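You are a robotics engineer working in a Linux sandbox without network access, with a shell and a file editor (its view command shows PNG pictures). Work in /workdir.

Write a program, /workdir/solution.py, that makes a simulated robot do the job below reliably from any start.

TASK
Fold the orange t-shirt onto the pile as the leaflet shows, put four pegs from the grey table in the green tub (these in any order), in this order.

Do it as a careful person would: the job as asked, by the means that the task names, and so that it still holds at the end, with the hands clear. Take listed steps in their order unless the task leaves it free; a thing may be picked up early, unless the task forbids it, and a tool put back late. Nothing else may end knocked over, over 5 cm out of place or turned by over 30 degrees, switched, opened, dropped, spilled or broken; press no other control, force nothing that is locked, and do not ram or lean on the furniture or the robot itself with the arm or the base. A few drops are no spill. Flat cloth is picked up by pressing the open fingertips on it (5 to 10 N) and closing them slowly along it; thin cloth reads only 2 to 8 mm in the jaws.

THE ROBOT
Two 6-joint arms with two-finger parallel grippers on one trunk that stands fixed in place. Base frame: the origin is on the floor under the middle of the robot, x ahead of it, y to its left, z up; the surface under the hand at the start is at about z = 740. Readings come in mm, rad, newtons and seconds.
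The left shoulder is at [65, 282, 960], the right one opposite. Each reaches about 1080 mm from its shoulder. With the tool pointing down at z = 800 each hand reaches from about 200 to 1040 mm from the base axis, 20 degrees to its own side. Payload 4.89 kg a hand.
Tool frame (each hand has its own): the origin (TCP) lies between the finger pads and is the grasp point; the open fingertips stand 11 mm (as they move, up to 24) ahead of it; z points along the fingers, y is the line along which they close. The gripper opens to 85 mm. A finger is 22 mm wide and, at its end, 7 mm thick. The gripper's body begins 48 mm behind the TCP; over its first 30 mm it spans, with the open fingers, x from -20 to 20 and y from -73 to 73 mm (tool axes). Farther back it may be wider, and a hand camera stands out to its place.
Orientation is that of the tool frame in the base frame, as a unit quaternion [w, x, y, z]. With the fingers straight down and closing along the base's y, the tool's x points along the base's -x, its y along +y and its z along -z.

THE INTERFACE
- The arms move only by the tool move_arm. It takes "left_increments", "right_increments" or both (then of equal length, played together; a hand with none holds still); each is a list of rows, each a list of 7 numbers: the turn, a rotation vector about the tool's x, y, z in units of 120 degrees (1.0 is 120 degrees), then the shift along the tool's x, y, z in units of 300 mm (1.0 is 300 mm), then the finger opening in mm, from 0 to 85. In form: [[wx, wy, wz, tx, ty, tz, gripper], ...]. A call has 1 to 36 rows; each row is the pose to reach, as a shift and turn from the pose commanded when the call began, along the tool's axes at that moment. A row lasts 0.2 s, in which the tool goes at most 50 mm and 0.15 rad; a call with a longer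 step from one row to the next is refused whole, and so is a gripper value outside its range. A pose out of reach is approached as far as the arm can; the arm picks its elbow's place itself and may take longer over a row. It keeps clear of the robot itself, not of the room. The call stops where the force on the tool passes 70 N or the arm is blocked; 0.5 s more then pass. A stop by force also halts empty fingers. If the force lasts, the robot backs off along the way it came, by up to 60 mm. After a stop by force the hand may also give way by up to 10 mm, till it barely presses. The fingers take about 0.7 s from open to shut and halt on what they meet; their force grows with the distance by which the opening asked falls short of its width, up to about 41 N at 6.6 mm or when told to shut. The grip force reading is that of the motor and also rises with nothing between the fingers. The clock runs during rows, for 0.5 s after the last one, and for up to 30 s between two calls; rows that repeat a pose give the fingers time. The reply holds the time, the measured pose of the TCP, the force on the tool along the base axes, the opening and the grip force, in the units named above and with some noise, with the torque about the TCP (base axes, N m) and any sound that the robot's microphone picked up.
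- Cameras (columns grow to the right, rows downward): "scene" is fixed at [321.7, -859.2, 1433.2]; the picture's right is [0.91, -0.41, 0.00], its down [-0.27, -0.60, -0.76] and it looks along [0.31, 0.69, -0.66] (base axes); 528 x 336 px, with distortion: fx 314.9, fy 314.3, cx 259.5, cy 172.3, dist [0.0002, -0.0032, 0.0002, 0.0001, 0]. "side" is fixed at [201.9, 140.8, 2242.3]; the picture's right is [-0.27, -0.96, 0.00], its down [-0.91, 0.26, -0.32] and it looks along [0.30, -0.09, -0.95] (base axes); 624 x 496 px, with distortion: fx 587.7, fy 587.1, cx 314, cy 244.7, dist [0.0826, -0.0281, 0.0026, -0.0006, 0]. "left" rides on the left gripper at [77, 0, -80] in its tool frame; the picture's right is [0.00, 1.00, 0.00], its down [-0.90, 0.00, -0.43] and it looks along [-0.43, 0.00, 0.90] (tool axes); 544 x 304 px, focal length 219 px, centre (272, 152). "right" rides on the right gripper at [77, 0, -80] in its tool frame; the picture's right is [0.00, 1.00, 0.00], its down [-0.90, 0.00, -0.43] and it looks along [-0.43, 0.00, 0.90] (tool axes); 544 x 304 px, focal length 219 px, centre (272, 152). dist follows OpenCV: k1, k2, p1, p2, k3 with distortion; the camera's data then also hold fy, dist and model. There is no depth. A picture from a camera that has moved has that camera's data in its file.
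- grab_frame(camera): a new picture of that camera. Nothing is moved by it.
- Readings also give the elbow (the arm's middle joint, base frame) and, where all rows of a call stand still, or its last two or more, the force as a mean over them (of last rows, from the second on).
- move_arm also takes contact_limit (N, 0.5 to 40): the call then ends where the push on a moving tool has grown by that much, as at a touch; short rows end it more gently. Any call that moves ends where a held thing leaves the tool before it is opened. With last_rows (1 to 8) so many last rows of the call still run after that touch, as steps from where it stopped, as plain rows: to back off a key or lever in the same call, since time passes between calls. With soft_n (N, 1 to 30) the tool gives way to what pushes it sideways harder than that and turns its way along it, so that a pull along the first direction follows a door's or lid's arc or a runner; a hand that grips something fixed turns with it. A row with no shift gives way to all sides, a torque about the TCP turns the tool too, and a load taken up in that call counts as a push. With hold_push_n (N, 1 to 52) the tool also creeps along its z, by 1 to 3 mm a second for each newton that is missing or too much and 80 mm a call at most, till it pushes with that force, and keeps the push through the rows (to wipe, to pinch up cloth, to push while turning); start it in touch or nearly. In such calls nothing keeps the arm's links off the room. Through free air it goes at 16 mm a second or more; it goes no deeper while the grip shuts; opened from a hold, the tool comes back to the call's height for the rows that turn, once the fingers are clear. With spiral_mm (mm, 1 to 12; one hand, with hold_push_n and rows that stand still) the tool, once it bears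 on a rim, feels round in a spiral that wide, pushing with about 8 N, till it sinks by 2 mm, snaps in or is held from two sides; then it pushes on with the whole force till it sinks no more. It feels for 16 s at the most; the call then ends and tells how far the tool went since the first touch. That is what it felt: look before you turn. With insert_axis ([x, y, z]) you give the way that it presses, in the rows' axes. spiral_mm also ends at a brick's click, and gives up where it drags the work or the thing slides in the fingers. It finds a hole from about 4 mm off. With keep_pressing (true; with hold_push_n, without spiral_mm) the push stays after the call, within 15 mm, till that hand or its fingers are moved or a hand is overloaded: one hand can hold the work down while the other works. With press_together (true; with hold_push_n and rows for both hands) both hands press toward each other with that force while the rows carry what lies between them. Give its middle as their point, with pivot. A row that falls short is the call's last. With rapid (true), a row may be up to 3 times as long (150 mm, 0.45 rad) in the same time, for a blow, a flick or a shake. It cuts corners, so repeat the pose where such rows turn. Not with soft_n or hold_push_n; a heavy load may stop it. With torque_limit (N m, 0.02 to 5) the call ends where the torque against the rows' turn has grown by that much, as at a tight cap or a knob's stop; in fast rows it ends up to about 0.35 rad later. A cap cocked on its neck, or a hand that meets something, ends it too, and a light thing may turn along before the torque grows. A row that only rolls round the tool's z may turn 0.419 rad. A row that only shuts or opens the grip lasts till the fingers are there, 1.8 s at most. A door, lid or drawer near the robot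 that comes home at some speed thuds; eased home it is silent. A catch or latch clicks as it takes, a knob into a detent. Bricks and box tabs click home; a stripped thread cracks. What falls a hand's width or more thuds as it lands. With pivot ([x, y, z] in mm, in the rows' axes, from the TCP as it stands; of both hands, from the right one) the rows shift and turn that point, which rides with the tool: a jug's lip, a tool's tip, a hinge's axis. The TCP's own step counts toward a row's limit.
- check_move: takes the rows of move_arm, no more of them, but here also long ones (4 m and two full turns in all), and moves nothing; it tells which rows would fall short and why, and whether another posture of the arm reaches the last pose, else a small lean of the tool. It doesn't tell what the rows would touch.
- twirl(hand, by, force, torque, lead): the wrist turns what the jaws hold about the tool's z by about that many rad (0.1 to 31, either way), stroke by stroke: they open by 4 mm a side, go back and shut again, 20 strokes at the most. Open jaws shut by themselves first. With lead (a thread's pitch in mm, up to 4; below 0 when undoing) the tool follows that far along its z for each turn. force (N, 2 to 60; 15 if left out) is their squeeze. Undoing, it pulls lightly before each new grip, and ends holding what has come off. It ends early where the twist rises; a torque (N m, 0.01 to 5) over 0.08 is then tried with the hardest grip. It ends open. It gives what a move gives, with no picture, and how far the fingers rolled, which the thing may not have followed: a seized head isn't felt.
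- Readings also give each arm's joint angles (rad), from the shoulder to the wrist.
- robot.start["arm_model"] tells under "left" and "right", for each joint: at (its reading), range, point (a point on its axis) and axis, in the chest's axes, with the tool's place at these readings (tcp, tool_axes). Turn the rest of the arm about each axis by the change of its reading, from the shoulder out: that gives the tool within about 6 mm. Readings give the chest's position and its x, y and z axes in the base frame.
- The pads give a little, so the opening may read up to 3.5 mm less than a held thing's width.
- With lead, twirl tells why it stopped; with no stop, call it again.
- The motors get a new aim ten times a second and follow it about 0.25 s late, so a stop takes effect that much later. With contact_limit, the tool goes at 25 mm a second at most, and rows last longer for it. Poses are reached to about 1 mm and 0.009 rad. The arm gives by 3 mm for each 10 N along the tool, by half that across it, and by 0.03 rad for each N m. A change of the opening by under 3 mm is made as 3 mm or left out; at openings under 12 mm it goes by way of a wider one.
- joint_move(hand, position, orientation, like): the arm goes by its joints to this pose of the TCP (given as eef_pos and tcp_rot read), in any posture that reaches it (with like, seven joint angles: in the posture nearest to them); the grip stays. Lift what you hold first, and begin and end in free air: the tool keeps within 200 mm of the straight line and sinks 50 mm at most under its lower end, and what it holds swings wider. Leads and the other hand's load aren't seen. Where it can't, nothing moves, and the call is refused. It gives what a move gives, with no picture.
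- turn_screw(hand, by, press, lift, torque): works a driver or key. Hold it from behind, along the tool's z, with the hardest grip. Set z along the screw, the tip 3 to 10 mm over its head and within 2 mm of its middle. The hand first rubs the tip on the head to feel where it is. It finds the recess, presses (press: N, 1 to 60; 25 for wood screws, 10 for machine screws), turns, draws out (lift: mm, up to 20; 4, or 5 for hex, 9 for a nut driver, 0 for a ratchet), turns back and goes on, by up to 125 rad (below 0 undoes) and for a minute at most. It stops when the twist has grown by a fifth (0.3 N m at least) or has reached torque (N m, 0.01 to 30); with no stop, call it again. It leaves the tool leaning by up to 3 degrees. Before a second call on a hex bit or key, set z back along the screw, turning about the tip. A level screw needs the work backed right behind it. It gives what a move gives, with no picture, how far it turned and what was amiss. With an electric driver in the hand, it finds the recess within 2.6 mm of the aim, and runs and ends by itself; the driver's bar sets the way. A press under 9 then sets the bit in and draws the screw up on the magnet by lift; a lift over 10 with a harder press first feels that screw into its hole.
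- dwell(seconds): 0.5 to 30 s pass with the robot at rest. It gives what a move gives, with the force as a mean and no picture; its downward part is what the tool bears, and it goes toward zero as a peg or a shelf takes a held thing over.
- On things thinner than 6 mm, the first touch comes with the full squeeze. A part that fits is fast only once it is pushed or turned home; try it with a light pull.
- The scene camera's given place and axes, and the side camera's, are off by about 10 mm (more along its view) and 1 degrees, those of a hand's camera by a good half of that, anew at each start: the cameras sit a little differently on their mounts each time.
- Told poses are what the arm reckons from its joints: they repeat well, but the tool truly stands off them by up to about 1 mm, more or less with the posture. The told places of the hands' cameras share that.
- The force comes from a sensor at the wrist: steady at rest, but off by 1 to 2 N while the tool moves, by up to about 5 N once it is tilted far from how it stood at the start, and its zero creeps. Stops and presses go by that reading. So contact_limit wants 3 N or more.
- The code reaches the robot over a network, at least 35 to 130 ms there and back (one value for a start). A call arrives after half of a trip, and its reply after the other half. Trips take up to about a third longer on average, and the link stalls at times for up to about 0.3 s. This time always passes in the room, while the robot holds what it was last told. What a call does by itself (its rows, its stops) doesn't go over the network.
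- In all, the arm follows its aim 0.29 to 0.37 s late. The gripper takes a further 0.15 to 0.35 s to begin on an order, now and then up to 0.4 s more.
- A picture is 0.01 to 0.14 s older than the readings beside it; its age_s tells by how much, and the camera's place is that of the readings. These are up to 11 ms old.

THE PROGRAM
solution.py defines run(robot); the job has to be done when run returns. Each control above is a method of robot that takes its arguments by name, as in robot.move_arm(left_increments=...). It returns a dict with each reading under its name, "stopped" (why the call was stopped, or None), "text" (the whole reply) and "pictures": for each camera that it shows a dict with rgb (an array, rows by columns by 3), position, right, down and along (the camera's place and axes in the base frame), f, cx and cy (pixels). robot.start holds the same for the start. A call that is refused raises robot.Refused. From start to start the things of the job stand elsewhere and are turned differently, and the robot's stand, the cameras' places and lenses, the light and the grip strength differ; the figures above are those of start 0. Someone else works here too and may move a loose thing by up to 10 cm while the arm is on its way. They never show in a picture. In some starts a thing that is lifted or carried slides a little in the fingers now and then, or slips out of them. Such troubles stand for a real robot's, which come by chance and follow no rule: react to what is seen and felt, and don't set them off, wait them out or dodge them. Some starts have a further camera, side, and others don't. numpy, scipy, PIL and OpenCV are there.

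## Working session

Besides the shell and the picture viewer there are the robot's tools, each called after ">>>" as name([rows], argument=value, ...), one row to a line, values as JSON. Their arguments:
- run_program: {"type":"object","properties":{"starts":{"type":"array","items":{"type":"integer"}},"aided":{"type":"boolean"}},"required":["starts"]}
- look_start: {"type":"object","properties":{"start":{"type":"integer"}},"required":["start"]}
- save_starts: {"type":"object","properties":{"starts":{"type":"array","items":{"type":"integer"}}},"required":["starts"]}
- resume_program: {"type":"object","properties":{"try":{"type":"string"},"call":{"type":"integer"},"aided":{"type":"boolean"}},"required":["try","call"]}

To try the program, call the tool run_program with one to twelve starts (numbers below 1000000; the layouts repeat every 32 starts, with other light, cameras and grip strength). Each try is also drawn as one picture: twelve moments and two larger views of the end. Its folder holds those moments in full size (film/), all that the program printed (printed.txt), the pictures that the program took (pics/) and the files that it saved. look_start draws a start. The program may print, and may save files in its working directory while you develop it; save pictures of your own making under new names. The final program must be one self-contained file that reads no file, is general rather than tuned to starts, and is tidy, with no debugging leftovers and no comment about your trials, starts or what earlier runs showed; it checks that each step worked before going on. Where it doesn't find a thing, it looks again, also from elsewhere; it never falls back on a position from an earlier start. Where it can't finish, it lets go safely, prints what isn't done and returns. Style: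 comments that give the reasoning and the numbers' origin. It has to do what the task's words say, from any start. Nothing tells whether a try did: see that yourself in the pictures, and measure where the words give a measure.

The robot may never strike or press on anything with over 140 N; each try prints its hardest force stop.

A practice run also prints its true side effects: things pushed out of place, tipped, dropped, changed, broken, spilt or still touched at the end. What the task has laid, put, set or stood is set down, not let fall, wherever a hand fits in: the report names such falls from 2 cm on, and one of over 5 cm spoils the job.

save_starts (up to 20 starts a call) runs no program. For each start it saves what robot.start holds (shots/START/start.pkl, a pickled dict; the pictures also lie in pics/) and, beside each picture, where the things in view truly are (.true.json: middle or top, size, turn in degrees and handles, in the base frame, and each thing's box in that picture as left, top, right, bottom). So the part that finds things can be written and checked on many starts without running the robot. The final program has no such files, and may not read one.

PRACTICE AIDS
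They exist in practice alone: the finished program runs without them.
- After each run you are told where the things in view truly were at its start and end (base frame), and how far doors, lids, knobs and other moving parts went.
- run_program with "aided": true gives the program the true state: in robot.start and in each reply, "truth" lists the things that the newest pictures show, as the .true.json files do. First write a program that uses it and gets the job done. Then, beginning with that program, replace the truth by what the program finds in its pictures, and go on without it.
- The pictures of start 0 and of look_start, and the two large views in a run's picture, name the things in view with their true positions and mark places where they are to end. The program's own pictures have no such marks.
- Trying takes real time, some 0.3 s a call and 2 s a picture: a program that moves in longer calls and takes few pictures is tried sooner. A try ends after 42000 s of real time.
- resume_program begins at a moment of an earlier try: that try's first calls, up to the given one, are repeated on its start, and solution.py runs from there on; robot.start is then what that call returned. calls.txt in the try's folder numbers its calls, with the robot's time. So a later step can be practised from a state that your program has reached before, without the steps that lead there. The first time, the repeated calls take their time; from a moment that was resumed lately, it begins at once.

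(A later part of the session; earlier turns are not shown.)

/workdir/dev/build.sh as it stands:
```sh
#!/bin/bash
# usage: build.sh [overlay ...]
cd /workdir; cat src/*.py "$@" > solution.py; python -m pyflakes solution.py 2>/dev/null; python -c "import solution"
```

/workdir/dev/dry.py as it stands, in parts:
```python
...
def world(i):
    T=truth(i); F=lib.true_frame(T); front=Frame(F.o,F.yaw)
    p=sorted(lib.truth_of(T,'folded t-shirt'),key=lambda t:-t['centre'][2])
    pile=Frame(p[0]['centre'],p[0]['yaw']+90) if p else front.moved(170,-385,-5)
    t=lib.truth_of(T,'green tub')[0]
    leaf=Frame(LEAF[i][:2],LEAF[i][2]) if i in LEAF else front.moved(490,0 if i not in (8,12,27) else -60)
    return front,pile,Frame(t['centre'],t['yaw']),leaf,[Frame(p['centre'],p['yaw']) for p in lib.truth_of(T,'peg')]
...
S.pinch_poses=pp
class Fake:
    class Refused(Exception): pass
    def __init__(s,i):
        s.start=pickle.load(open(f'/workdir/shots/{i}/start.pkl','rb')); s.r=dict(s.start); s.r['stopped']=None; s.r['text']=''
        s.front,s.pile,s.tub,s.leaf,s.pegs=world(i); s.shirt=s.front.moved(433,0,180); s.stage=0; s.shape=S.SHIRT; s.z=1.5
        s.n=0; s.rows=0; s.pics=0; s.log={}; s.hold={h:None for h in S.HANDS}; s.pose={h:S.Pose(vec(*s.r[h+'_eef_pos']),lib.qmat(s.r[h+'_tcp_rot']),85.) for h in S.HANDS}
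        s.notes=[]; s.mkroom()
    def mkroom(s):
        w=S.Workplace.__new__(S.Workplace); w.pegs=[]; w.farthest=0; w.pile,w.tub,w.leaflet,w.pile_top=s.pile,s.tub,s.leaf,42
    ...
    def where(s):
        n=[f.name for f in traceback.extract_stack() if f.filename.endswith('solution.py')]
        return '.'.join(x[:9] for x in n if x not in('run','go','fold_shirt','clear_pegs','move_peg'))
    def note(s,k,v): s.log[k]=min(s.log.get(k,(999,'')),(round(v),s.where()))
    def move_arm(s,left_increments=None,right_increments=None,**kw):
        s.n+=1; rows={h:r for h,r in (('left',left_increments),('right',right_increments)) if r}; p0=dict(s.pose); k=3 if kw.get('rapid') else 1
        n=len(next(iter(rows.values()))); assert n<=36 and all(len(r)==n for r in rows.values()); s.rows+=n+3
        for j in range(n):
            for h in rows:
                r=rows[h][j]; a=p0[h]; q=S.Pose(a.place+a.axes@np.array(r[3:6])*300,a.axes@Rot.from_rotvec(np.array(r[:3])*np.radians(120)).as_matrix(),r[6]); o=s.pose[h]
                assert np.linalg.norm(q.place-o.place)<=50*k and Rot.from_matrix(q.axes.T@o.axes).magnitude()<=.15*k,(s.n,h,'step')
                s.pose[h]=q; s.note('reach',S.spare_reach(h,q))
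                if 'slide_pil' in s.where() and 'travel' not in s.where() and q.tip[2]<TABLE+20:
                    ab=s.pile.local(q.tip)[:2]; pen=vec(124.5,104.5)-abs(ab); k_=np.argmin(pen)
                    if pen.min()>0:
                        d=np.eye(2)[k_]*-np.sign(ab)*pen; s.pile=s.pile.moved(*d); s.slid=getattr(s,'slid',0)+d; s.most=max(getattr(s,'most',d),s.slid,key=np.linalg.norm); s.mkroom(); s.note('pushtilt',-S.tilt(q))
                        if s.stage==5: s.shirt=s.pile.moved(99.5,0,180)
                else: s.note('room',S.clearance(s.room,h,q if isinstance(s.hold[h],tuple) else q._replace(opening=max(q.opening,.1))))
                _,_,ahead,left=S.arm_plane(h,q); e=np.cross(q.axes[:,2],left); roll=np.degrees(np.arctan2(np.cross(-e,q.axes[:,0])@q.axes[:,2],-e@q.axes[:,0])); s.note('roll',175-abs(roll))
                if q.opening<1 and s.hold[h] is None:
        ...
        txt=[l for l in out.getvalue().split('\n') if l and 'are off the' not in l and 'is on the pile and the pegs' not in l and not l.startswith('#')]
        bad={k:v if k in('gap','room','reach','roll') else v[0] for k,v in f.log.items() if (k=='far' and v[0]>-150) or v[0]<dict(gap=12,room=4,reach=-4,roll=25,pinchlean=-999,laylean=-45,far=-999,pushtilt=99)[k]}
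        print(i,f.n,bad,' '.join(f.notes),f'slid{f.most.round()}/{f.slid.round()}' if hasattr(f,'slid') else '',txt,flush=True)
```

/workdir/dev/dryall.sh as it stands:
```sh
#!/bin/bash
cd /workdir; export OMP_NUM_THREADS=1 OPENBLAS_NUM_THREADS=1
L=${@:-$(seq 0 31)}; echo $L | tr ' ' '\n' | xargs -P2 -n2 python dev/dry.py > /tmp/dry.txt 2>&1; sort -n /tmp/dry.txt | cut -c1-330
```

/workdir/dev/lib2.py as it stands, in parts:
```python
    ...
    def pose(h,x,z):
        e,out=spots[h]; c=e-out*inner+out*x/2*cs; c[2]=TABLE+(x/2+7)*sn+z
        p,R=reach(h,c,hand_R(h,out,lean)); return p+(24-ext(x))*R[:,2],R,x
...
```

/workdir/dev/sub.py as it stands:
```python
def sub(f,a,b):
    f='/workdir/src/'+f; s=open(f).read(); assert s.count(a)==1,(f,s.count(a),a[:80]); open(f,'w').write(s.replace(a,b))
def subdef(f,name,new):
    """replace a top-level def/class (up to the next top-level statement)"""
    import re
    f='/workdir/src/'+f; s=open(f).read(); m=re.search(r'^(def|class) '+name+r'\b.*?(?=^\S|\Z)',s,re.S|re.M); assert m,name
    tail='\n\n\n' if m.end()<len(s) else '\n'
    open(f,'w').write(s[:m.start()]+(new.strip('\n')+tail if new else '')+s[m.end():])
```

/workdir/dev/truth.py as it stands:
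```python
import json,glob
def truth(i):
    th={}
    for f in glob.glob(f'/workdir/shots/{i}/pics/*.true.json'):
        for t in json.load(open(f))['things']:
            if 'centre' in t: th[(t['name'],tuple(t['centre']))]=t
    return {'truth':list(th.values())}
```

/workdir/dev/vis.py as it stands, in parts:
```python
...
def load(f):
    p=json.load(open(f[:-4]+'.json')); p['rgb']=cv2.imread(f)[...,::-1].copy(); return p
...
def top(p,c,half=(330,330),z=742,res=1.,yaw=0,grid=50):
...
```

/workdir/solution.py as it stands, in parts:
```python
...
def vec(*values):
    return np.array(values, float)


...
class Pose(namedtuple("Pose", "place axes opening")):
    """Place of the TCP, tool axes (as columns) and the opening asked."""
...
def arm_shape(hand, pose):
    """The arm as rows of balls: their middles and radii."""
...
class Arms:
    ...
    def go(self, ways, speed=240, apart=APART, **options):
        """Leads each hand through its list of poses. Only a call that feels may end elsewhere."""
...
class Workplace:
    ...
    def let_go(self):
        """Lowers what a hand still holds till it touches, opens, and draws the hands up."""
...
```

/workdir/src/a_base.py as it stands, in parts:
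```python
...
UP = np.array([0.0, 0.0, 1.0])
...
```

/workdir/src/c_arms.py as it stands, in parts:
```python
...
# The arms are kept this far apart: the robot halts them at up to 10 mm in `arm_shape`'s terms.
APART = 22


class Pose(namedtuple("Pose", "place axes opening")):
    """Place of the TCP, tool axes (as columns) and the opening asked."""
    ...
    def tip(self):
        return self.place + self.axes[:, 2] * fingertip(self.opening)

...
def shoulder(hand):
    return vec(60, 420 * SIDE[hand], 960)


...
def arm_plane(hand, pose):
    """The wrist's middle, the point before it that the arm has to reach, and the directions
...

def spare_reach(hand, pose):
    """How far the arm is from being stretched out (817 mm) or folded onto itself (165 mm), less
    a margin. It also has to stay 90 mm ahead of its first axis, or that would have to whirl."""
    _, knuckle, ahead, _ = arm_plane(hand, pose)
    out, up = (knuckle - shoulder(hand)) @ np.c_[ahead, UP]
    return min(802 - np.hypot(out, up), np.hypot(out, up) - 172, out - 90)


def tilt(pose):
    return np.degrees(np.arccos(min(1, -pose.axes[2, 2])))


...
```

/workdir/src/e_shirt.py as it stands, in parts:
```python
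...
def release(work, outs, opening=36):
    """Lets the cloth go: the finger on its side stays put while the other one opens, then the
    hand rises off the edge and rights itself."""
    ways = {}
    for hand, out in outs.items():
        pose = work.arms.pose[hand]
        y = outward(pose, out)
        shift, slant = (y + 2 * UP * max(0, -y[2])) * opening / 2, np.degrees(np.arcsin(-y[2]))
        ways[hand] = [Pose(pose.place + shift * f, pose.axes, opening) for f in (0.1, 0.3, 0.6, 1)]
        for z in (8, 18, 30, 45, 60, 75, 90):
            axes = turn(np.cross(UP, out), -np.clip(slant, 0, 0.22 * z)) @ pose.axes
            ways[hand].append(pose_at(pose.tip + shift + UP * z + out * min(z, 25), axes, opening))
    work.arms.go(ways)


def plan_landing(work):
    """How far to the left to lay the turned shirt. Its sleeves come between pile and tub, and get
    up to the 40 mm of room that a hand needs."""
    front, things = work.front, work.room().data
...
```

```bash
cd /workdir; cat > dev/body.py <<'E'
import pickle,re,collections,sys; sys.path.insert(0,'/workdir')
import solution as S, numpy as np
D=pickle.load(open('runs/035_start11/probe.pkl','rb'))+pickle.load(open('runs/035_start0/probe.pkl','rb'))
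FREE=[];HIT=[];why=collections.Counter()
for h,seq,t in D:
    seq=[S.Pose(*q) for q in seq]
    m=re.search(r"\(row (\d+): ([^;]*); short by ([\d.]+) mm",t)
    if not m: FREE+=[(h,q) for q in seq[::2]]; continue
    k=int(m[1])-1; why[m[2]]+=1
    FREE+=[(h,q) for q in seq[:k][::-2]]
    if 'body' in m[2] and k>0 and float(m[3])<9:
        HIT.append((h,seq[k]._replace(place=seq[k].place+S.vec(float(m[3]),0,0))))
if __name__=='__main__':
    print(why,len(FREE),len(HIT))
    def dist(h,q,X,Z):
        p,r=S.arm_shape(h,q); n=len(p)//10
        d=np.hypot(np.maximum(p[:,0]-X,0),np.maximum(p[:,2]-Z,0))+np.minimum(0,np.maximum(p[:,0]-X,p[:,2]-Z))-r
        d=d.reshape(10,n)[:,3:]; return d.min(),d.min(0).argmin()+3
    best=[]
    for X in range(100,230,10):
        for Z in range(740,900,10):
            d=np.array([dist(h,q,X,Z)[0] for h,q in HIT[::3]]); best.append((np.median(abs(d-np.median(d))),X,Z,np.median(d)))
    for b in sorted(best)[:12]: print(np.round(b,1))
    _,X,Z,_=sorted(best)[0]
    R=np.array([dist(h,q,X,Z) for h,q in HIT])
    for l in np.unique(R[:,1]): print(l,(R[:,1]==l).sum(),np.percentile(R[R[:,1]==l,0],[0,10,50,90,100]).round())
E
python dev/body.py
```

```text
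Counter({"the arm would meet the robot's body": 383, 'the arm would meet the other arm': 219}) 6053 293
[  4.4 190.  830.  -20.8]
[  4.6 210.  850.  -41.1]
[  4.6 220.  860.  -51.1]
[  4.7 200.  840.  -30.8]
[  5.  190.  840.  -24.3]
[  5.  200.  850.  -34.3]
[  5.  210.  860.  -44.3]
[  5.  220.  870.  -54.3]
[  5.2 180.  830.  -13.9]
[  5.2 200.  830.  -26.5]
[  5.2 210.  840.  -36.5]
[  5.2 220.  850.  -46.5]
7.0 15 [-35. -33. -23. -16. -14.]
8.0 41 [-45. -42. -32. -20. -19.]
9.0 24 [-28. -24.  33.  77.  89.]
10.0 97 [-33. -27. -21. -16. -10.]
11.0 33 [-55.  -9.  25.  64.  91.]
12.0 83 [-33. -28. -22. -16. -13.]
```

```bash
cd /workdir; cat > /tmp/b2.py <<'E'
import sys; sys.path[:0]=['/workdir/dev','/workdir']
from body import *
from scipy.optimize import least_squares
def dist(h,q,X,Z):
    p,r=S.arm_shape(h,q); n=len(p)//10
    d=np.hypot(np.maximum(p[:,0]-X,0),np.maximum(p[:,2]-Z,0))+np.minimum(0,np.maximum(p[:,0]-X,p[:,2]-Z))-r
    d=d.reshape(10,n)[:,3:]; return d.min(),d.min(0).argmin()+3
f=lambda x:[dist(h,q,x[0],x[1])[0] for h,q in HIT]
x=least_squares(f,[170.,820.],loss='cauchy',f_scale=4).x; print(x)
R=np.array([dist(h,q,*x) for h,q in HIT])
for l in np.unique(R[:,1]): print(l,(R[:,1]==l).sum(),np.percentile(R[R[:,1]==l,0],[0,10,50,90,100]).round())
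for (h,q),r in sorted(zip(HIT,R),key=lambda t:-t[1][0])[:45]: print(h,q.tip.round(),round(S.tilt(q)),r.round(), S.arm_plane(h,q)[0].round(), round(S.spare_reach(h,q)))
F=np.array([dist(h,q,*x) for h,q in FREE[::3]]); print(np.percentile(F[:,0],[0,1,5,20]))
E
python /tmp/b2.py
```

```text
[168.21447026 817.31025094]
6.0 1 [-1. -1. -1. -1. -1.]
7.0 13 [-16. -13.   1.   7.   9.]
8.0 49 [-32. -28. -14.   2.   5.]
9.0 23 [-36.  -9.  46.  90. 102.]
10.0 95 [-16.  -7.  -0.   6.  14.]
11.0 27 [-26.  12.  48.  80. 104.]
12.0 85 [-14.  -7.   0.   8.  13.]
left [ 152. -147.  934.] 36 [104.  11.] [  -2. -139. 1150.] 309
left [ 186. -120.  928.] 47 [102.   9.] [  -5.  -82. 1109.] 239
left [ 166. -130.  922.] 39 [97.  9.] [  -2. -140. 1128.] 304
right [186.  31. 926.] 45 [93.  9.] [-1.000e+00  3.200e+01  1.115e+03] 192
left [166. -58. 920.] 42 [88. 11.] [ -10.  -59. 1119.] 223
right [144. -54. 913.] 38 [81.  9.] [ -21.  -51. 1121.] 124
left [137. -52. 910.] 34 [81. 11.] [ -10.  -42. 1131.] 211
right [125.  13. 906.] 28 [79.  9.] [-0.000e+00  1.000e+00  1.141e+03] 175
left [143. -25. 907.] 33 [79. 11.] [ 1.000e+00 -1.000e+01  1.131e+03] 178
right [ 182. -109.  905.] 49 [78.  9.] [  -4.  -38. 1081.] 128
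right [138.  98. 897.] 36 [70. 11.] [  -2.   28. 1112.] 186
left [ 202. -104.  895.] 51 [62. 11.] [  -3.  -95. 1064.] 240
left [ 129. -134.  882.] 45 [60. 11.] [ -52. -182. 1071.] 284
left [ 118. -160.  889.] 32 [60. 11.] [ -22. -172. 1115.] 296
left [ 96. -64. 881.] 23 [55. 11.] [  -8.  -68. 1126.] 235
left [110. -35. 882.] 26 [55. 11.] [  -6.  -27. 1121.] 192
right [134. -32. 882.] 31 [55.  9.] [  -3.  -19. 1110.] 147
right [130.  95. 881.] 30 [53.  9.] [  -3.  103. 1111.] 262
right [157. 101. 883.] 37 [52.  9.] [  -2.  102. 1096.] 256
right [102. 173. 876.] 26 [51. 11.] [  -2.  123. 1115.] 280
right [102. -43. 875.] 28 [48.  9.] [ -23.  -47. 1110.] 122
left [ 96. -93. 874.] 22 [48. 11.] [  -3.  -98. 1120.] 261
left [138.  47. 877.] 35 [48. 11.] [ -13.   43. 1095.] 117
left [117.  33. 875.] 28 [48. 11.] [  -9.   30. 1109.] 136
right [126.  12. 874.] 29 [46.  9.] [  -3.   18. 1106.] 179
right [135.  89. 867.] 32 [46.  9.] [  -3.  108. 1093.] 263
left [176.  21. 866.] 44 [46. 11.] [  -7.   36. 1058.] 107
right [106. 184. 876.] 37 [45.  9.] [ -54.  184. 1088.] 286
left [ 158. -189.  876.] 45 [44. 11.] [ -29. -176. 1064.] 306
right [111.  18. 858.] 29 [38.  9.] [  -9.   62. 1091.] 224
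left [189. -61. 872.] 48 [38. 11.] [  -9.  -65. 1050.] 208
right [ 93.  83. 858.] 23 [38. 11.] [  -8.   71. 1103.] 228
left [167. -20. 865.] 39 [34. 11.] [ 1.000e+00 -1.900e+01  1.073e+03] 166
right [ 93.  -5. 858.] 21 [33.  9.] [  -4.   -2. 1106.] 160
left [  98. -175.  857.] 25 [32.  9.] [  -2. -121. 1097.] 273
left [152.  -5. 858.] 35 [29. 11.] [ 1.000e+00 -7.000e+00  1.077e+03] 155
left [213. -53. 854.] 57 [28. 11.] [-10. -60. 999.] 196
right [110.  99. 853.] 26 [27.  9.] [  -4.   90. 1092.] 243
right [189.  30. 853.] 47 [21.  9.] [  -4.   39. 1036.] 178
left [ 118. -123.  849.] 29 [21. 11.] [  -6. -153. 1082.] 307
left [ 93.  -4. 845.] 22 [20. 11.] [-4.000e+00  1.000e+00  1.093e+03] 155
left [168. -38. 836.] 39 [14. 11.] [   2.  -17. 1042.] 156
right [ 216. -122.  764.] 9 [14. 10.] [ 255. -126. 1027.] 68
left [ 214. -159.  790.] 4 [13. 12.] [ 194. -157. 1055.] 313
right [ 213. -103.  784.] 1 [13. 10.] [ 218. -105. 1050.] 72
[-36.27342556 -22.26431514  -9.14312718  17.26752342]
```

```bash
cd /workdir; cat dev/finals.py; cat dev/vis.py; ls runs/034_start998/pics | tail -70 | tr '\n' ' '; cat runs/034_start998/pics/046_left.json
```

```text
import sys; sys.path[:0]=['/workdir','/workdir/dev']
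from stages import *
import re,ast
out,run=sys.argv[1:3]; ims=[]
for s in sys.argv[3:]:
    d=f'runs/{run}_start{s}'; P=pics(d); L=open(d+'/log.txt').read().split('\n')
    T=[ast.literal_eval(l[6:]) for l in L if l.startswith('TRUTH')]; l=[l for l in L if l.startswith('PILE')]
    if not l: continue
    n=list(map(float,re.findall(r'-?[\d.]+',l[-1]))); c,yaw=n[:2],n[3]
    f=[f for w,f in P if 'misfit' in w and 'oblique' not in w][-1]; im=top(load(f),c,(150,135),798,1.,yaw,grid=0); cv2.rectangle(im,(135-94,150-114),(135+94,150+114),(255,0,0),1)
    o=[f for w,f in P if 'oblique' in w]; ob=cv2.resize(cv2.imread(o[-1])[20:200,120:424],(270,160)) if o else np.zeros((160,270,3),'u1')
    t=[t for t in T if 'orange' in t['name']]; txt=s
    if t:
        t=t[-1]; R=np.array([[np.cos(np.radians(yaw)),-np.sin(np.radians(yaw))],[np.sin(np.radians(yaw)),np.cos(np.radians(yaw))]])
        print(s,'top',t['top_z'],'corners',((np.array(t['corners'])[:,:2]-c)@R).round().astype(int).tolist(),'hem',[((np.array(p[:2])-c)@R).round().astype(int).tolist()+[int(p[2])] for p in t['own_corners'][:2]],'misfit',n[4:]); txt+=f" top {t['top_z']:.0f}"
    cv2.putText(im,txt,(3,14),0,.5,(0,0,0),1); ims.append(np.vstack([im,ob]))
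k=min(len(ims),6 if len(ims)>8 else 4 if len(ims)>6 else 6)
while len(ims)%k: ims.append(ims[0]*0)
cv2.imwrite(out,np.vstack([np.hstack(ims[i:i+k]) for i in range(0,len(ims),k)]))
import numpy as np, cv2, json
def load(f):
    p=json.load(open(f[:-4]+'.json')); p['rgb']=cv2.imread(f)[...,::-1].copy(); return p
def project(p,X):
    d=X-np.array(p['position']); z=d@np.array(p['along']); z=np.where(z>1,z,np.nan)
    x=d@np.array(p['right'])/z; y=d@np.array(p['down'])/z
    if 'dist' in p:
        k1,k2,p1,p2,k3=p['dist']; r=x*x+y*y; k=1+r*(k1+r*(k2+r*k3))
        x,y=x*k+2*p1*x*y+p2*(r+2*x*x), y*k+p1*(r+2*y*y)+2*p2*x*y
    return np.nan_to_num(p['f']*x+p['cx']-.5,nan=-1e3),np.nan_to_num(p.get('fy',p['f'])*y+p['cy']-.5,nan=-1e3)
def top(p,c,half=(330,330),z=742,res=1.,yaw=0,grid=50):
    a=np.arange(half[0],-half[0],-res); b=np.arange(half[1],-half[1],-res)
    A,B=np.meshgrid(a,b,indexing='ij'); cs,sn=np.cos(np.radians(yaw)),np.sin(np.radians(yaw))
    X=np.stack([c[0]+A*cs-B*sn,c[1]+A*sn+B*cs,A*0+z],-1)
    u,v=project(p,X); im=cv2.remap(p['rgb'][...,::-1].copy(),u.astype('f'),v.astype('f'),cv2.INTER_CUBIC)
    if grid:
        for i in range(-10,11):
            for j in range(-10,11):
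                cv2.drawMarker(im,(int((half[1]-j*grid)/res),int((half[0]-i*grid)/res)),(255,255,0) if i or j else (0,0,255),cv2.MARKER_CROSS,5,1)
    return im
085_right.json 085_right.png 088_left.json 088_left.png 089_right.json 089_right.png 097_right.json 097_right.png 099_left.json 099_left.png 100_right.json 100_right.png 103_left.json 103_left.png 104_right.json 104_right.png 117_right.json 117_right.png 119_left.json 119_left.png 120_right.json 120_right.png 122_left.json 122_left.png 123_right.json 123_right.png 125_left.json 125_left.png 127_right.json 127_right.png 129_left.json 129_left.png 130_right.json 130_right.png 134_left.json 134_left.png 141_left.json 141_left.png 147_left.json 147_left.png 154_left.json 154_left.png 161_right.json 161_right.png 172_left.json 172_left.png 179_left.json 179_left.png 186_right.json 186_right.png 197_left.json 197_left.png 204_left.json 204_left.png 210_left.json 210_left.png 211_right.json 211_right.png 213_left.json 213_left.png 214_right.json 214_right.png 216_left.json 216_left.png 217_right.json 217_right.png 219_left.json 219_left.png 220_right.json 220_right.png {"position": [344.0, 95.2, 1218.7], "right": [-0.041, 0.9992, 0.0026], "down": [0.9724, 0.0393, 0.2302], "along": [0.2298, 0.012, -0.9732], "f": 218.9, "cx": 272.0, "cy": 152.0, "age_s": 0.094}
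```

```bash
cd /workdir; cat > dev/finals2.py <<'E'
"""pile and tub as the program last saw them, from the pictures alone"""
import sys,glob,json; sys.path[:0]=['/workdir','/workdir/dev']
from vis import *
from dry import world
out,run=sys.argv[1:3]; ims=[]
for s in sys.argv[3:]:
    front,pile,tub,leaf,pegs=world(int(s)%32); F=sorted(f for f in glob.glob(f'runs/{run}_start{s}/pics/*.png') if 'left' in f or 'right' in f)
    J=[json.load(open(f[:-4]+'.json')) for f in F]
    over=[f for f,j in zip(F,J) if abs(j['position'][2]-1140)<3 and np.hypot(*(np.array(j['position'][:2])-pile.origin[:2]))<130]
    near=lambda c:min(zip(F[-8:],J[-8:]),key=lambda t:np.hypot(*(np.array(t[1]['position'][:2])+np.array(t[1]['along'][:2])*300-c[:2])))[0]
    f=over[-1] if over else near(pile.origin)
    im=top(load(f),pile.origin,(150,135),798,1.,pile.yaw,grid=0); cv2.rectangle(im,(135-94,150-114),(135+94,150+114),(255,0,0),1)
    t=top(load(near(tub.origin)),tub.origin,(85,135),765,1.,tub.yaw+90,grid=0)
    cv2.putText(im,s,(3,14),0,.5,(0,0,0),1); ims.append(np.vstack([im,t]))
k=min(len(ims),6)
while len(ims)%k: ims.append(ims[0]*0)
cv2.imwrite(out,np.vstack([np.hstack(ims[i:i+k]) for i in range(0,len(ims),k)]))
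E
python dev/finals2.py /tmp/m.png 034 1018 1023 998 1015 1013 993 994 1007 1000 1004 1019
```

```text
(no output)
```

View /tmp/m.png

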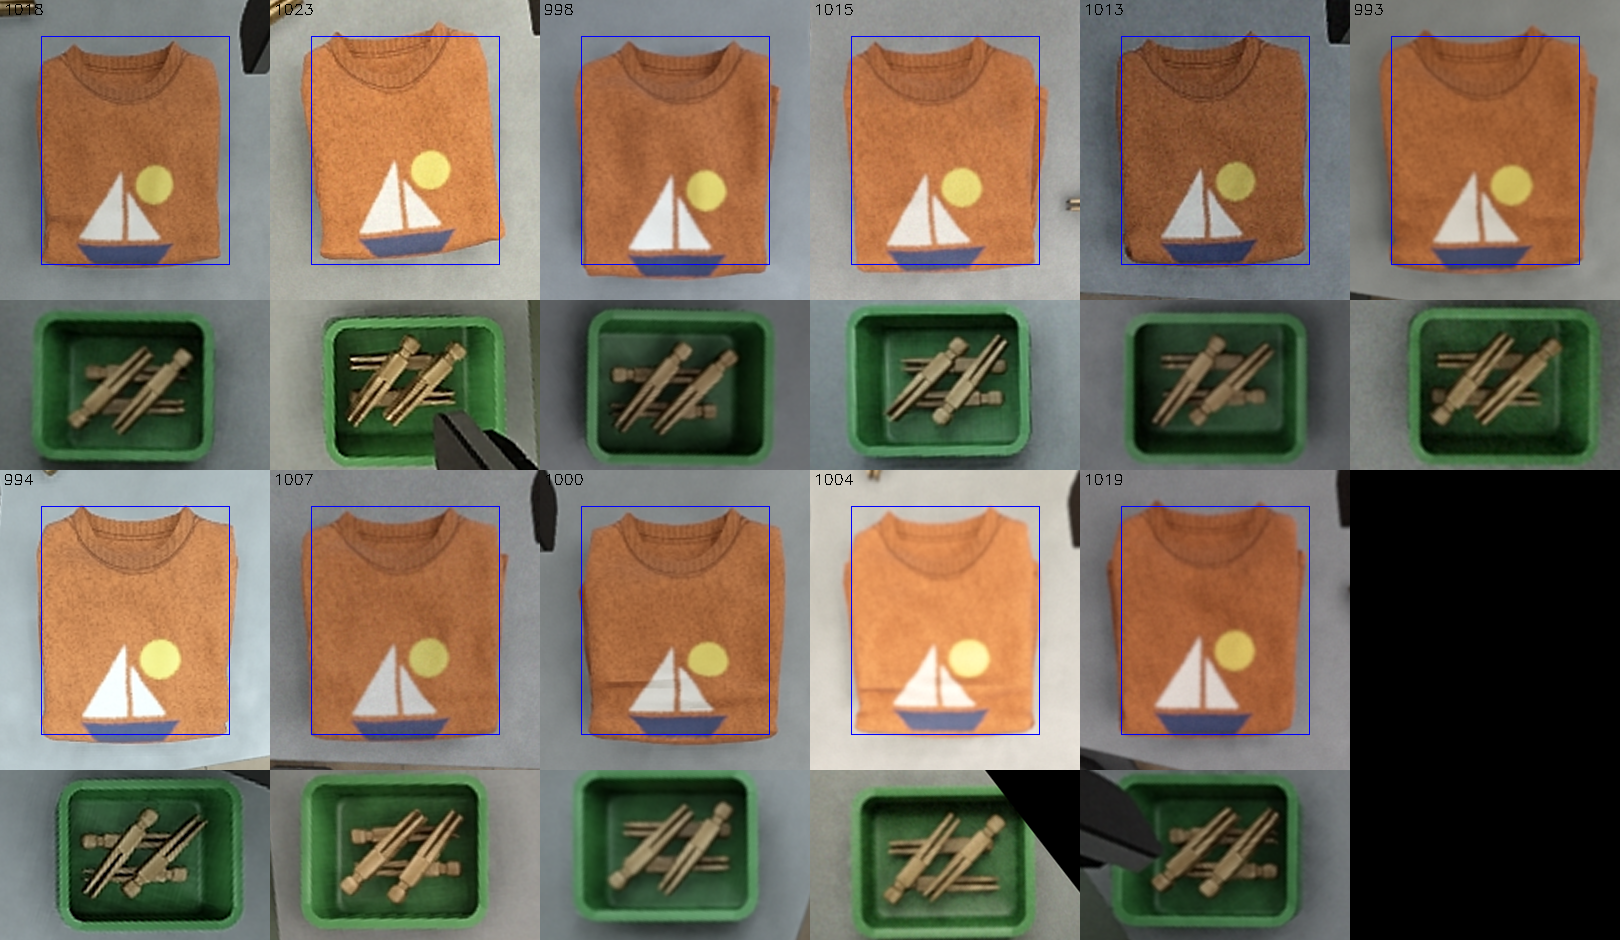

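```bash
cd /workdir; cat > /tmp/b3.py <<'E'
import sys; sys.path[:0]=['/workdir/dev','/workdir']
from body import *
from scipy.optimize import least_squares
H=[(h,q) for h,q in HIT if S.arm_plane(h,q)[0][0]>25]
print(len(H))
def edge(p,r,X,Z): return (np.hypot(np.maximum(p[:,0]-X,0),np.maximum(p[:,2]-Z,0))+np.minimum(0,np.maximum(p[:,0]-X,p[:,2]-Z))-r)
def m1(h,q,x):
    p,r=S.arm_shape(h,q._replace(opening=85.)); n=len(p)//10; return edge(p,r,x[0],x[1]).reshape(10,n)[:,[4,5,6,7,9,10,11,12]].min()
def m2(h,q,x):
    X,Z,w,z0,z1,r,R=x; ex,ey,ez=q.axes.T
    t=np.linspace(z0,z1,12)[:,None]
    p=np.vstack([q.place-t*ez+w*ey,q.place-t*ez-w*ey]); a=edge(p,r,X,Z).min()
    return min(a,edge(q.place-np.linspace(90,260,20)[:,None]*ez,R,X,Z).min())
def m3(h,q,x):
    X,Z,w,z0,z1=x; ex,ey,ez=q.axes.T
    t=np.linspace(z0,z1,12)[:,None]
    return edge(np.vstack([q.place-t*ez+w*ey,q.place-t*ez-w*ey]),22,X,Z).min()
for m,x0 in ((m1,[160.,810.]),(m2,[150.,800.,50,0,90,20,45]),(m3,[150.,800.,50,0,90])):
    f=lambda x:np.array([m(h,q,x) for h,q in H]); x=least_squares(f,x0,loss='cauchy',f_scale=4).x; print(x.round(1),np.percentile(f(x),[0,2,10,50,90,98,100]).round())
    print('   free',np.percentile([m(h,q,x) for h,q in FREE[::2]],[0,1,5]).round())
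E
python /tmp/b3.py
```

```text
245
[173.5 790.8] [-10.  -8.  -6.   1.   7.  50.  52.]
   free [-9. -4.  8.]
[268.7 910.3  49.1   7.7 141.4 -96.1 -50.9] [-27. -17.  -6.  -0.   9.  13.  15.]
   free [-23.  -6.   3.]
[152.  804.7  57.5  27.1 194. ] [-23. -15. -10.   0.  10.  68.  75.]
   free [-21.  -6.   7.]
```

```bash
cd /workdir; cat >> /tmp/b3.py <<'E'
x=[173.5,790.8]
def m4(h,q,x):
    p,r=S.arm_shape(h,q._replace(opening=85.)); n=len(p)//10; d=edge(p,r,x[0],x[1]).reshape(10,n).min(0); return d
for h,q in sorted(H,key=lambda t:-m1(*t,x))[:22]:
    d=m4(h,q,x); print(h,q.tip.round(),round(S.tilt(q)),round(m1(h,q,x)),d[[7,8]].round(),S.arm_plane(h,q)[0].round(),q.axes[:,0].round(1))
E
sed -i 's/^for m,x0 in .*/for m,x0 in ():/' /tmp/b3.py; python /tmp/b3.py
```

```text
245
left [317. -81. 760.] 39 52 [52. -2.] [ 153. -108.  967.] [-0.7 -0.3 -0.6]
right [317.   7. 758.] 39 51 [51. -5.] [156. -38. 964.] [-0.8  0.3 -0.6]
left [318.  34. 746.] 35 51 [51. -3.] [166.   8. 963.] [-0.8  0.3 -0.5]
left [304.   2. 777.] 44 51 [51. -9.] [138.  79. 970.] [-0.7  0.1 -0.7]
right [309. 101. 760.] 37 50 [50. -9.] [151. 108. 973.] [-0.8 -0.1 -0.6]
right [322. 219. 766.] 43 50 [50. -2.] [142. 190. 960.] [-0.7  0.4 -0.6]
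left [318. -67. 746.] 36 50 [50. -5.] [164. -89. 962.] [-0.8 -0.1 -0.6]
left [294. 161. 772.] 40 48 [48. -9.] [142.  82. 975.] [-0.7 -0.2 -0.6]
left [297.  54. 766.] 36 48 [48. -6.] [139.  48. 980.] [-0.8  0.1 -0.6]
right [ 298. -127.  769.] 38 48 [48. -7.] [ 135. -118.  978.] [-0.8 -0.  -0.6]
right [301. 213. 748.] 32 47 [ 47. -12.] [164. 188. 974.] [-0.8 -0.1 -0.5]
right [ 293. -147.  756.] 36 47 [ 47. -12.] [167. -56. 971.] [-0.8  0.1 -0.5]
left [322. -40. 751.] 40 46 [46. -5.] [150. -28. 953.] [-0.8 -0.1 -0.6]
right [289. 178. 750.] 29 45 [45. -7.] [161. 196. 982.] [-0.8  0.3 -0.5]
right [298.  88. 748.] 32 44 [44. -9.] [159.  84. 974.] [-0.8  0.4 -0.5]
right [322. -36. 751.] 41 43 [43. -5.] [147. -22. 950.] [-0.8 -0.1 -0.7]
right [322.  49. 751.] 42 43 [43. -4.] [146.  49. 950.] [-0.7 -0.2 -0.7]
left [ 321. -143.  752.] 42 41 [41. -2.] [ 142. -130.  948.] [-0.7 -0.4 -0.6]
right [319. 114. 748.] 41 40 [40. -2.] [146.  88. 948.] [-0.7 -0.3 -0.6]
left [321.  15. 751.] 43 40 [40. -3.] [142.  45. 945.] [-0.7  0.3 -0.7]
left [ 322. -135.  746.] 45 32 [32. -4.] [ 135. -118.  934.] [-0.7 -0.4 -0.6]
left [ 214. -159.  790.] 4 8 [85. 84.] [ 194. -157. 1055.] [-0.  1. -0.]
```

```bash
cd /workdir; python - <<'E'
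s=open('dev/dry.py').read()
s=s.replace("s.pose[h]=q; s.note('reach',S.spare_reach(h,q))","s.pose[h]=q; s.note('reach',S.spare_reach(h,q)); bg=body_gap(h,q); bg<30 and s.note('B'+s.where().replace('attempt.','')[-22:],bg)")
s=s.replace("class Fake:","""def body_gap(h,q):
    p,r=S.arm_shape(h,q._replace(opening=85.)); n=len(p)//10
    return (np.hypot(np.maximum(p[:,0]-174,0),np.maximum(p[:,2]-791,0))-r).reshape(10,n)[:,3:].min()
class Fake:""")
s=s.replace("far=-999,pushtilt=99)[k]}","far=-999,pushtilt=99).get(k,99)}")
open('dev/dry.py','w').write(s)
E
dev/build.sh; cmp solution.py /tmp/sol_034.py; timeout 570 dev/dryall.sh | grep -o "^[0-9]* \|'B[^,}]*" | tr '\n' ' ' | sed 's/ \([0-9]\+  \)/\n\1/g' | grep B
```

```text
1  2  'Bfold_hem.release': 23
5  6  'Bake_hold.travel.travel': 19 'B_face.spread.take_hold': -8 'Bfold_hem': 2 'Bfold_hem.release': -11
11  'Bake_hold.travel.travel': 20 'B_face.spread.take_hold': -2 'Bfold_hem': -2 'Bfold_hem.release': -13
```

```bash
cd /workdir; wc -l /tmp/dry.txt; sed -i 's/q._replace(opening=85.)); n=len/q); n=len/' dev/dry.py; dev/dryall.sh 6 11 2 | cut -c1-300
```

```text
32 /tmp/dry.txt
2 118 {'Bfold_hem.release': 24} shift0  []
6 118 {'room': (-4, 'attempt.turn_face.spread.release'), 'roll': (21, 'pile_shir.leave_pac'), 'B_face.spread.take_hold': 13, 'Bfold_hem': 13, 'Bfold_hem.release': 8} 0r6/-3 shift-20  []
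11 130 {'room': (2, 'put_in_tu.set_down'), 'roll': (19, 'pile_shir.slide_pil'), 'gap': (3, 'attempt.turn_face.spread.take_hold'), 'B_face.spread.take_hold': 18, 'Bfold_hem': 3, 'Bfold_hem.release': 3, 'pushtilt': -25, 'laylean': -53} 0r46/2 shift1 2l12/2 slid[  0. 131.]/[0. 1.] []
```

```bash
cd /workdir; python - <<'E'
import sys,glob; sys.path[:0]=['/workdir/dev']
from vis import *
ims=[]
for f in ('shots/11/pics/000_scene.png','shots/6/pics/000_scene.png','start0/pics/000_side.png'):
    f=glob.glob(f.replace('000_','*'))[0]
    ims.append(top(load(f),(150,-500),(200,250),775,1.,0,grid=50))
cv2.imwrite('/tmp/m.png',np.hstack(ims))
E
```

```text
(no output)
```

View /tmp/m.png

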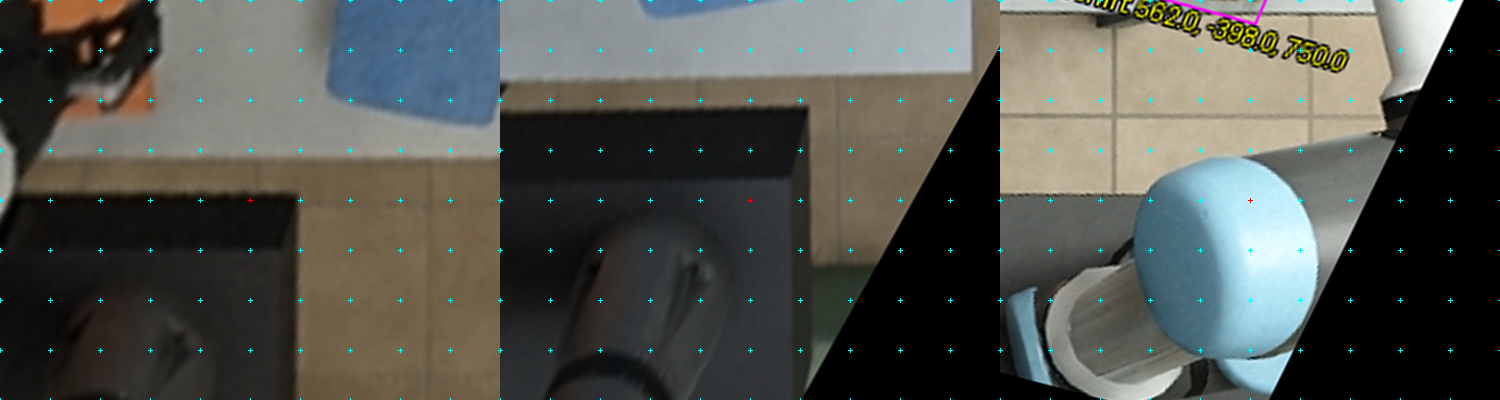

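```bash
cd /workdir; cat dev/sub.py; python - <<'E'
import sys; sys.path.insert(0,'dev')
from sub import *
subdef('c_arms.py','spare_reach','''def spare_reach(hand, pose):
    """How far the arm is from being stretched out (817 mm), folded onto itself (165 mm) or halted
    at the plate, less 15 mm. It also has to stay 90 mm ahead of its first axis, or that would have
    to whirl."""
    _, knuckle, ahead, _ = arm_plane(hand, pose)
    out, up = (knuckle - shoulder(hand)) @ np.c_[ahead, UP]
    middles, radii = arm_shape(hand, pose)
    off_plate = np.linalg.norm(np.maximum(0, np.abs(middles) - PLATE), axis=1) - radii
    return min(802 - np.hypot(out, up), np.hypot(out, up) - 172, off_plate.min() - 15, out - 90)
''')
sub('c_arms.py','''APART = 22
''','''APART = 22
# The front corner of the plate that the arms stand on, fitted to where check_move halts a hand.
PLATE = vec(174, 555, 791)
''')
E
sed -n 1,12p src/c_arms.py; grep -n "def spare_reach" -A12 src/c_arms.py
```

```text
def sub(f,a,b):
    f='/workdir/src/'+f; s=open(f).read(); assert s.count(a)==1,(f,s.count(a),a[:80]); open(f,'w').write(s.replace(a,b))
def subdef(f,name,new):
    """replace a top-level def/class (up to the next top-level statement)"""
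    import re
    f='/workdir/src/'+f; s=open(f).read(); m=re.search(r'^(def|class) '+name+r'\b.*?(?=^\S|\Z)',s,re.S|re.M); assert m,name
    tail='\n\n\n' if m.end()<len(s) else '\n'
    open(f,'w').write(s[:m.start()]+(new.strip('\n')+tail if new else '')+s[m.end():])


# ---------------------------------------------------------------------------------------- arms

# The arms are kept this far apart: the robot halts them at up to 10 mm in `arm_shape`'s terms.
APART = 22
# The front corner of the plate that the arms stand on, fitted to where check_move halts a hand.
PLATE = vec(174, 555, 791)


class Pose(namedtuple("Pose", "place axes opening")):
    """Place of the TCP, tool axes (as columns) and the opening asked."""
61:def spare_reach(hand, pose):
62-    """How far the arm is from being stretched out (817 mm), folded onto itself (165 mm) or halted
63-    at the plate, less 15 mm. It also has to stay 90 mm ahead of its first axis, or that would have
64-    to whirl."""
65-    _, knuckle, ahead, _ = arm_plane(hand, pose)
66-    out, up = (knuckle - shoulder(hand)) @ np.c_[ahead, UP]
67-    middles, radii = arm_shape(hand, pose)
68-    off_plate = np.linalg.norm(np.maximum(0, np.abs(middles) - PLATE), axis=1) - radii
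69-    return min(802 - np.hypot(out, up), np.hypot(out, up) - 172, off_plate.min() - 15, out - 90)
70-
71-
72-def tilt(pose):
73-    return np.degrees(np.arccos(min(1, -pose.axes[2, 2])))
```

```bash
cd /workdir; python - <<'E'
import sys; sys.path.insert(0,'dev')
from sub import *
sub('e_shirt.py','''out * min(z, 25), axes, opening))
    work.arms.go(ways)
''','''out * min(z, 25), axes, opening))
    try:
        work.arms.go(ways)
    except Trouble:
        # The cloth is laid by now, so a halted hand just goes straight up; the next look checks.
        work.let_go()
''')
E
dev/build.sh; awk 'length>100' solution.py; timeout 578 dev/dryall.sh 6 11 2 0 8 12 26 31 30 23 29 18 21 24 25 27
```

```text
0 118 {} shift35 Pr10  []
2 118 {'Bfold_hem.release': 24} shift0  []
6 118 {'room': (-4, 'attempt.turn_face.spread.release'), 'roll': (21, 'pile_shir.leave_pac'), 'B_face.spread.take_hold': 15, 'Bfold_hem': 15, 'Bfold_hem.release': 15} 0r6/-3 shift-20  []
8 127 {} shift-30 Pl22  []
11 130 {'room': (2, 'put_in_tu.set_down'), 'roll': (19, 'pile_shir.slide_pil'), 'gap': (3, 'attempt.turn_face.spread.take_hold'), 'B_face.spread.take_hold': 18, 'Bfold_hem': 15, 'Bfold_hem.release': 15, 'pushtilt': -25, 'laylean': -53} 0r46/2 shift1 2l12/2 slid[  0. 131.]/[0. 1.] []
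12 118 {'room': (1, 'put_in_tu.set_down')} shift25  []
18 118 {} shift-0 Pr42  []
21 118 {'room': (0, 'attempt.turn_face.spread.release')} shift-5 1r-2/-3U 3l-7/-3 3r-21/1  []
23 119 {'reach': (-5, 'attempt.fold_hem.take_hold'), 'room': (2, 'attempt.fold_side.take_hold')} shift-20 1r-1/-3U 3r-18/0  []
24 118 {} shift10 1r-10/-3U 3r-25/-0 Pr35  []
25 119 {'room': (-1, 'attempt.turn_face.spread.release')} 0l6/-2 shift0  []
26 129 {'pushtilt': -25, 'laylean': -49} shift-35 Pr10 slid[-130.    0.]/[0. 0.] []
27 118 {} shift5  []
29 118 {} shift-5 Pr16  []
30 119 {} shift-5 Pr15  []
31 129 {'room': (2, 'attempt.turn_face.spread.release'), 'pushtilt': -25, 'laylean': -51} shift0 2l6/-1 slid[-110.    0.]/[0. 0.] []
```

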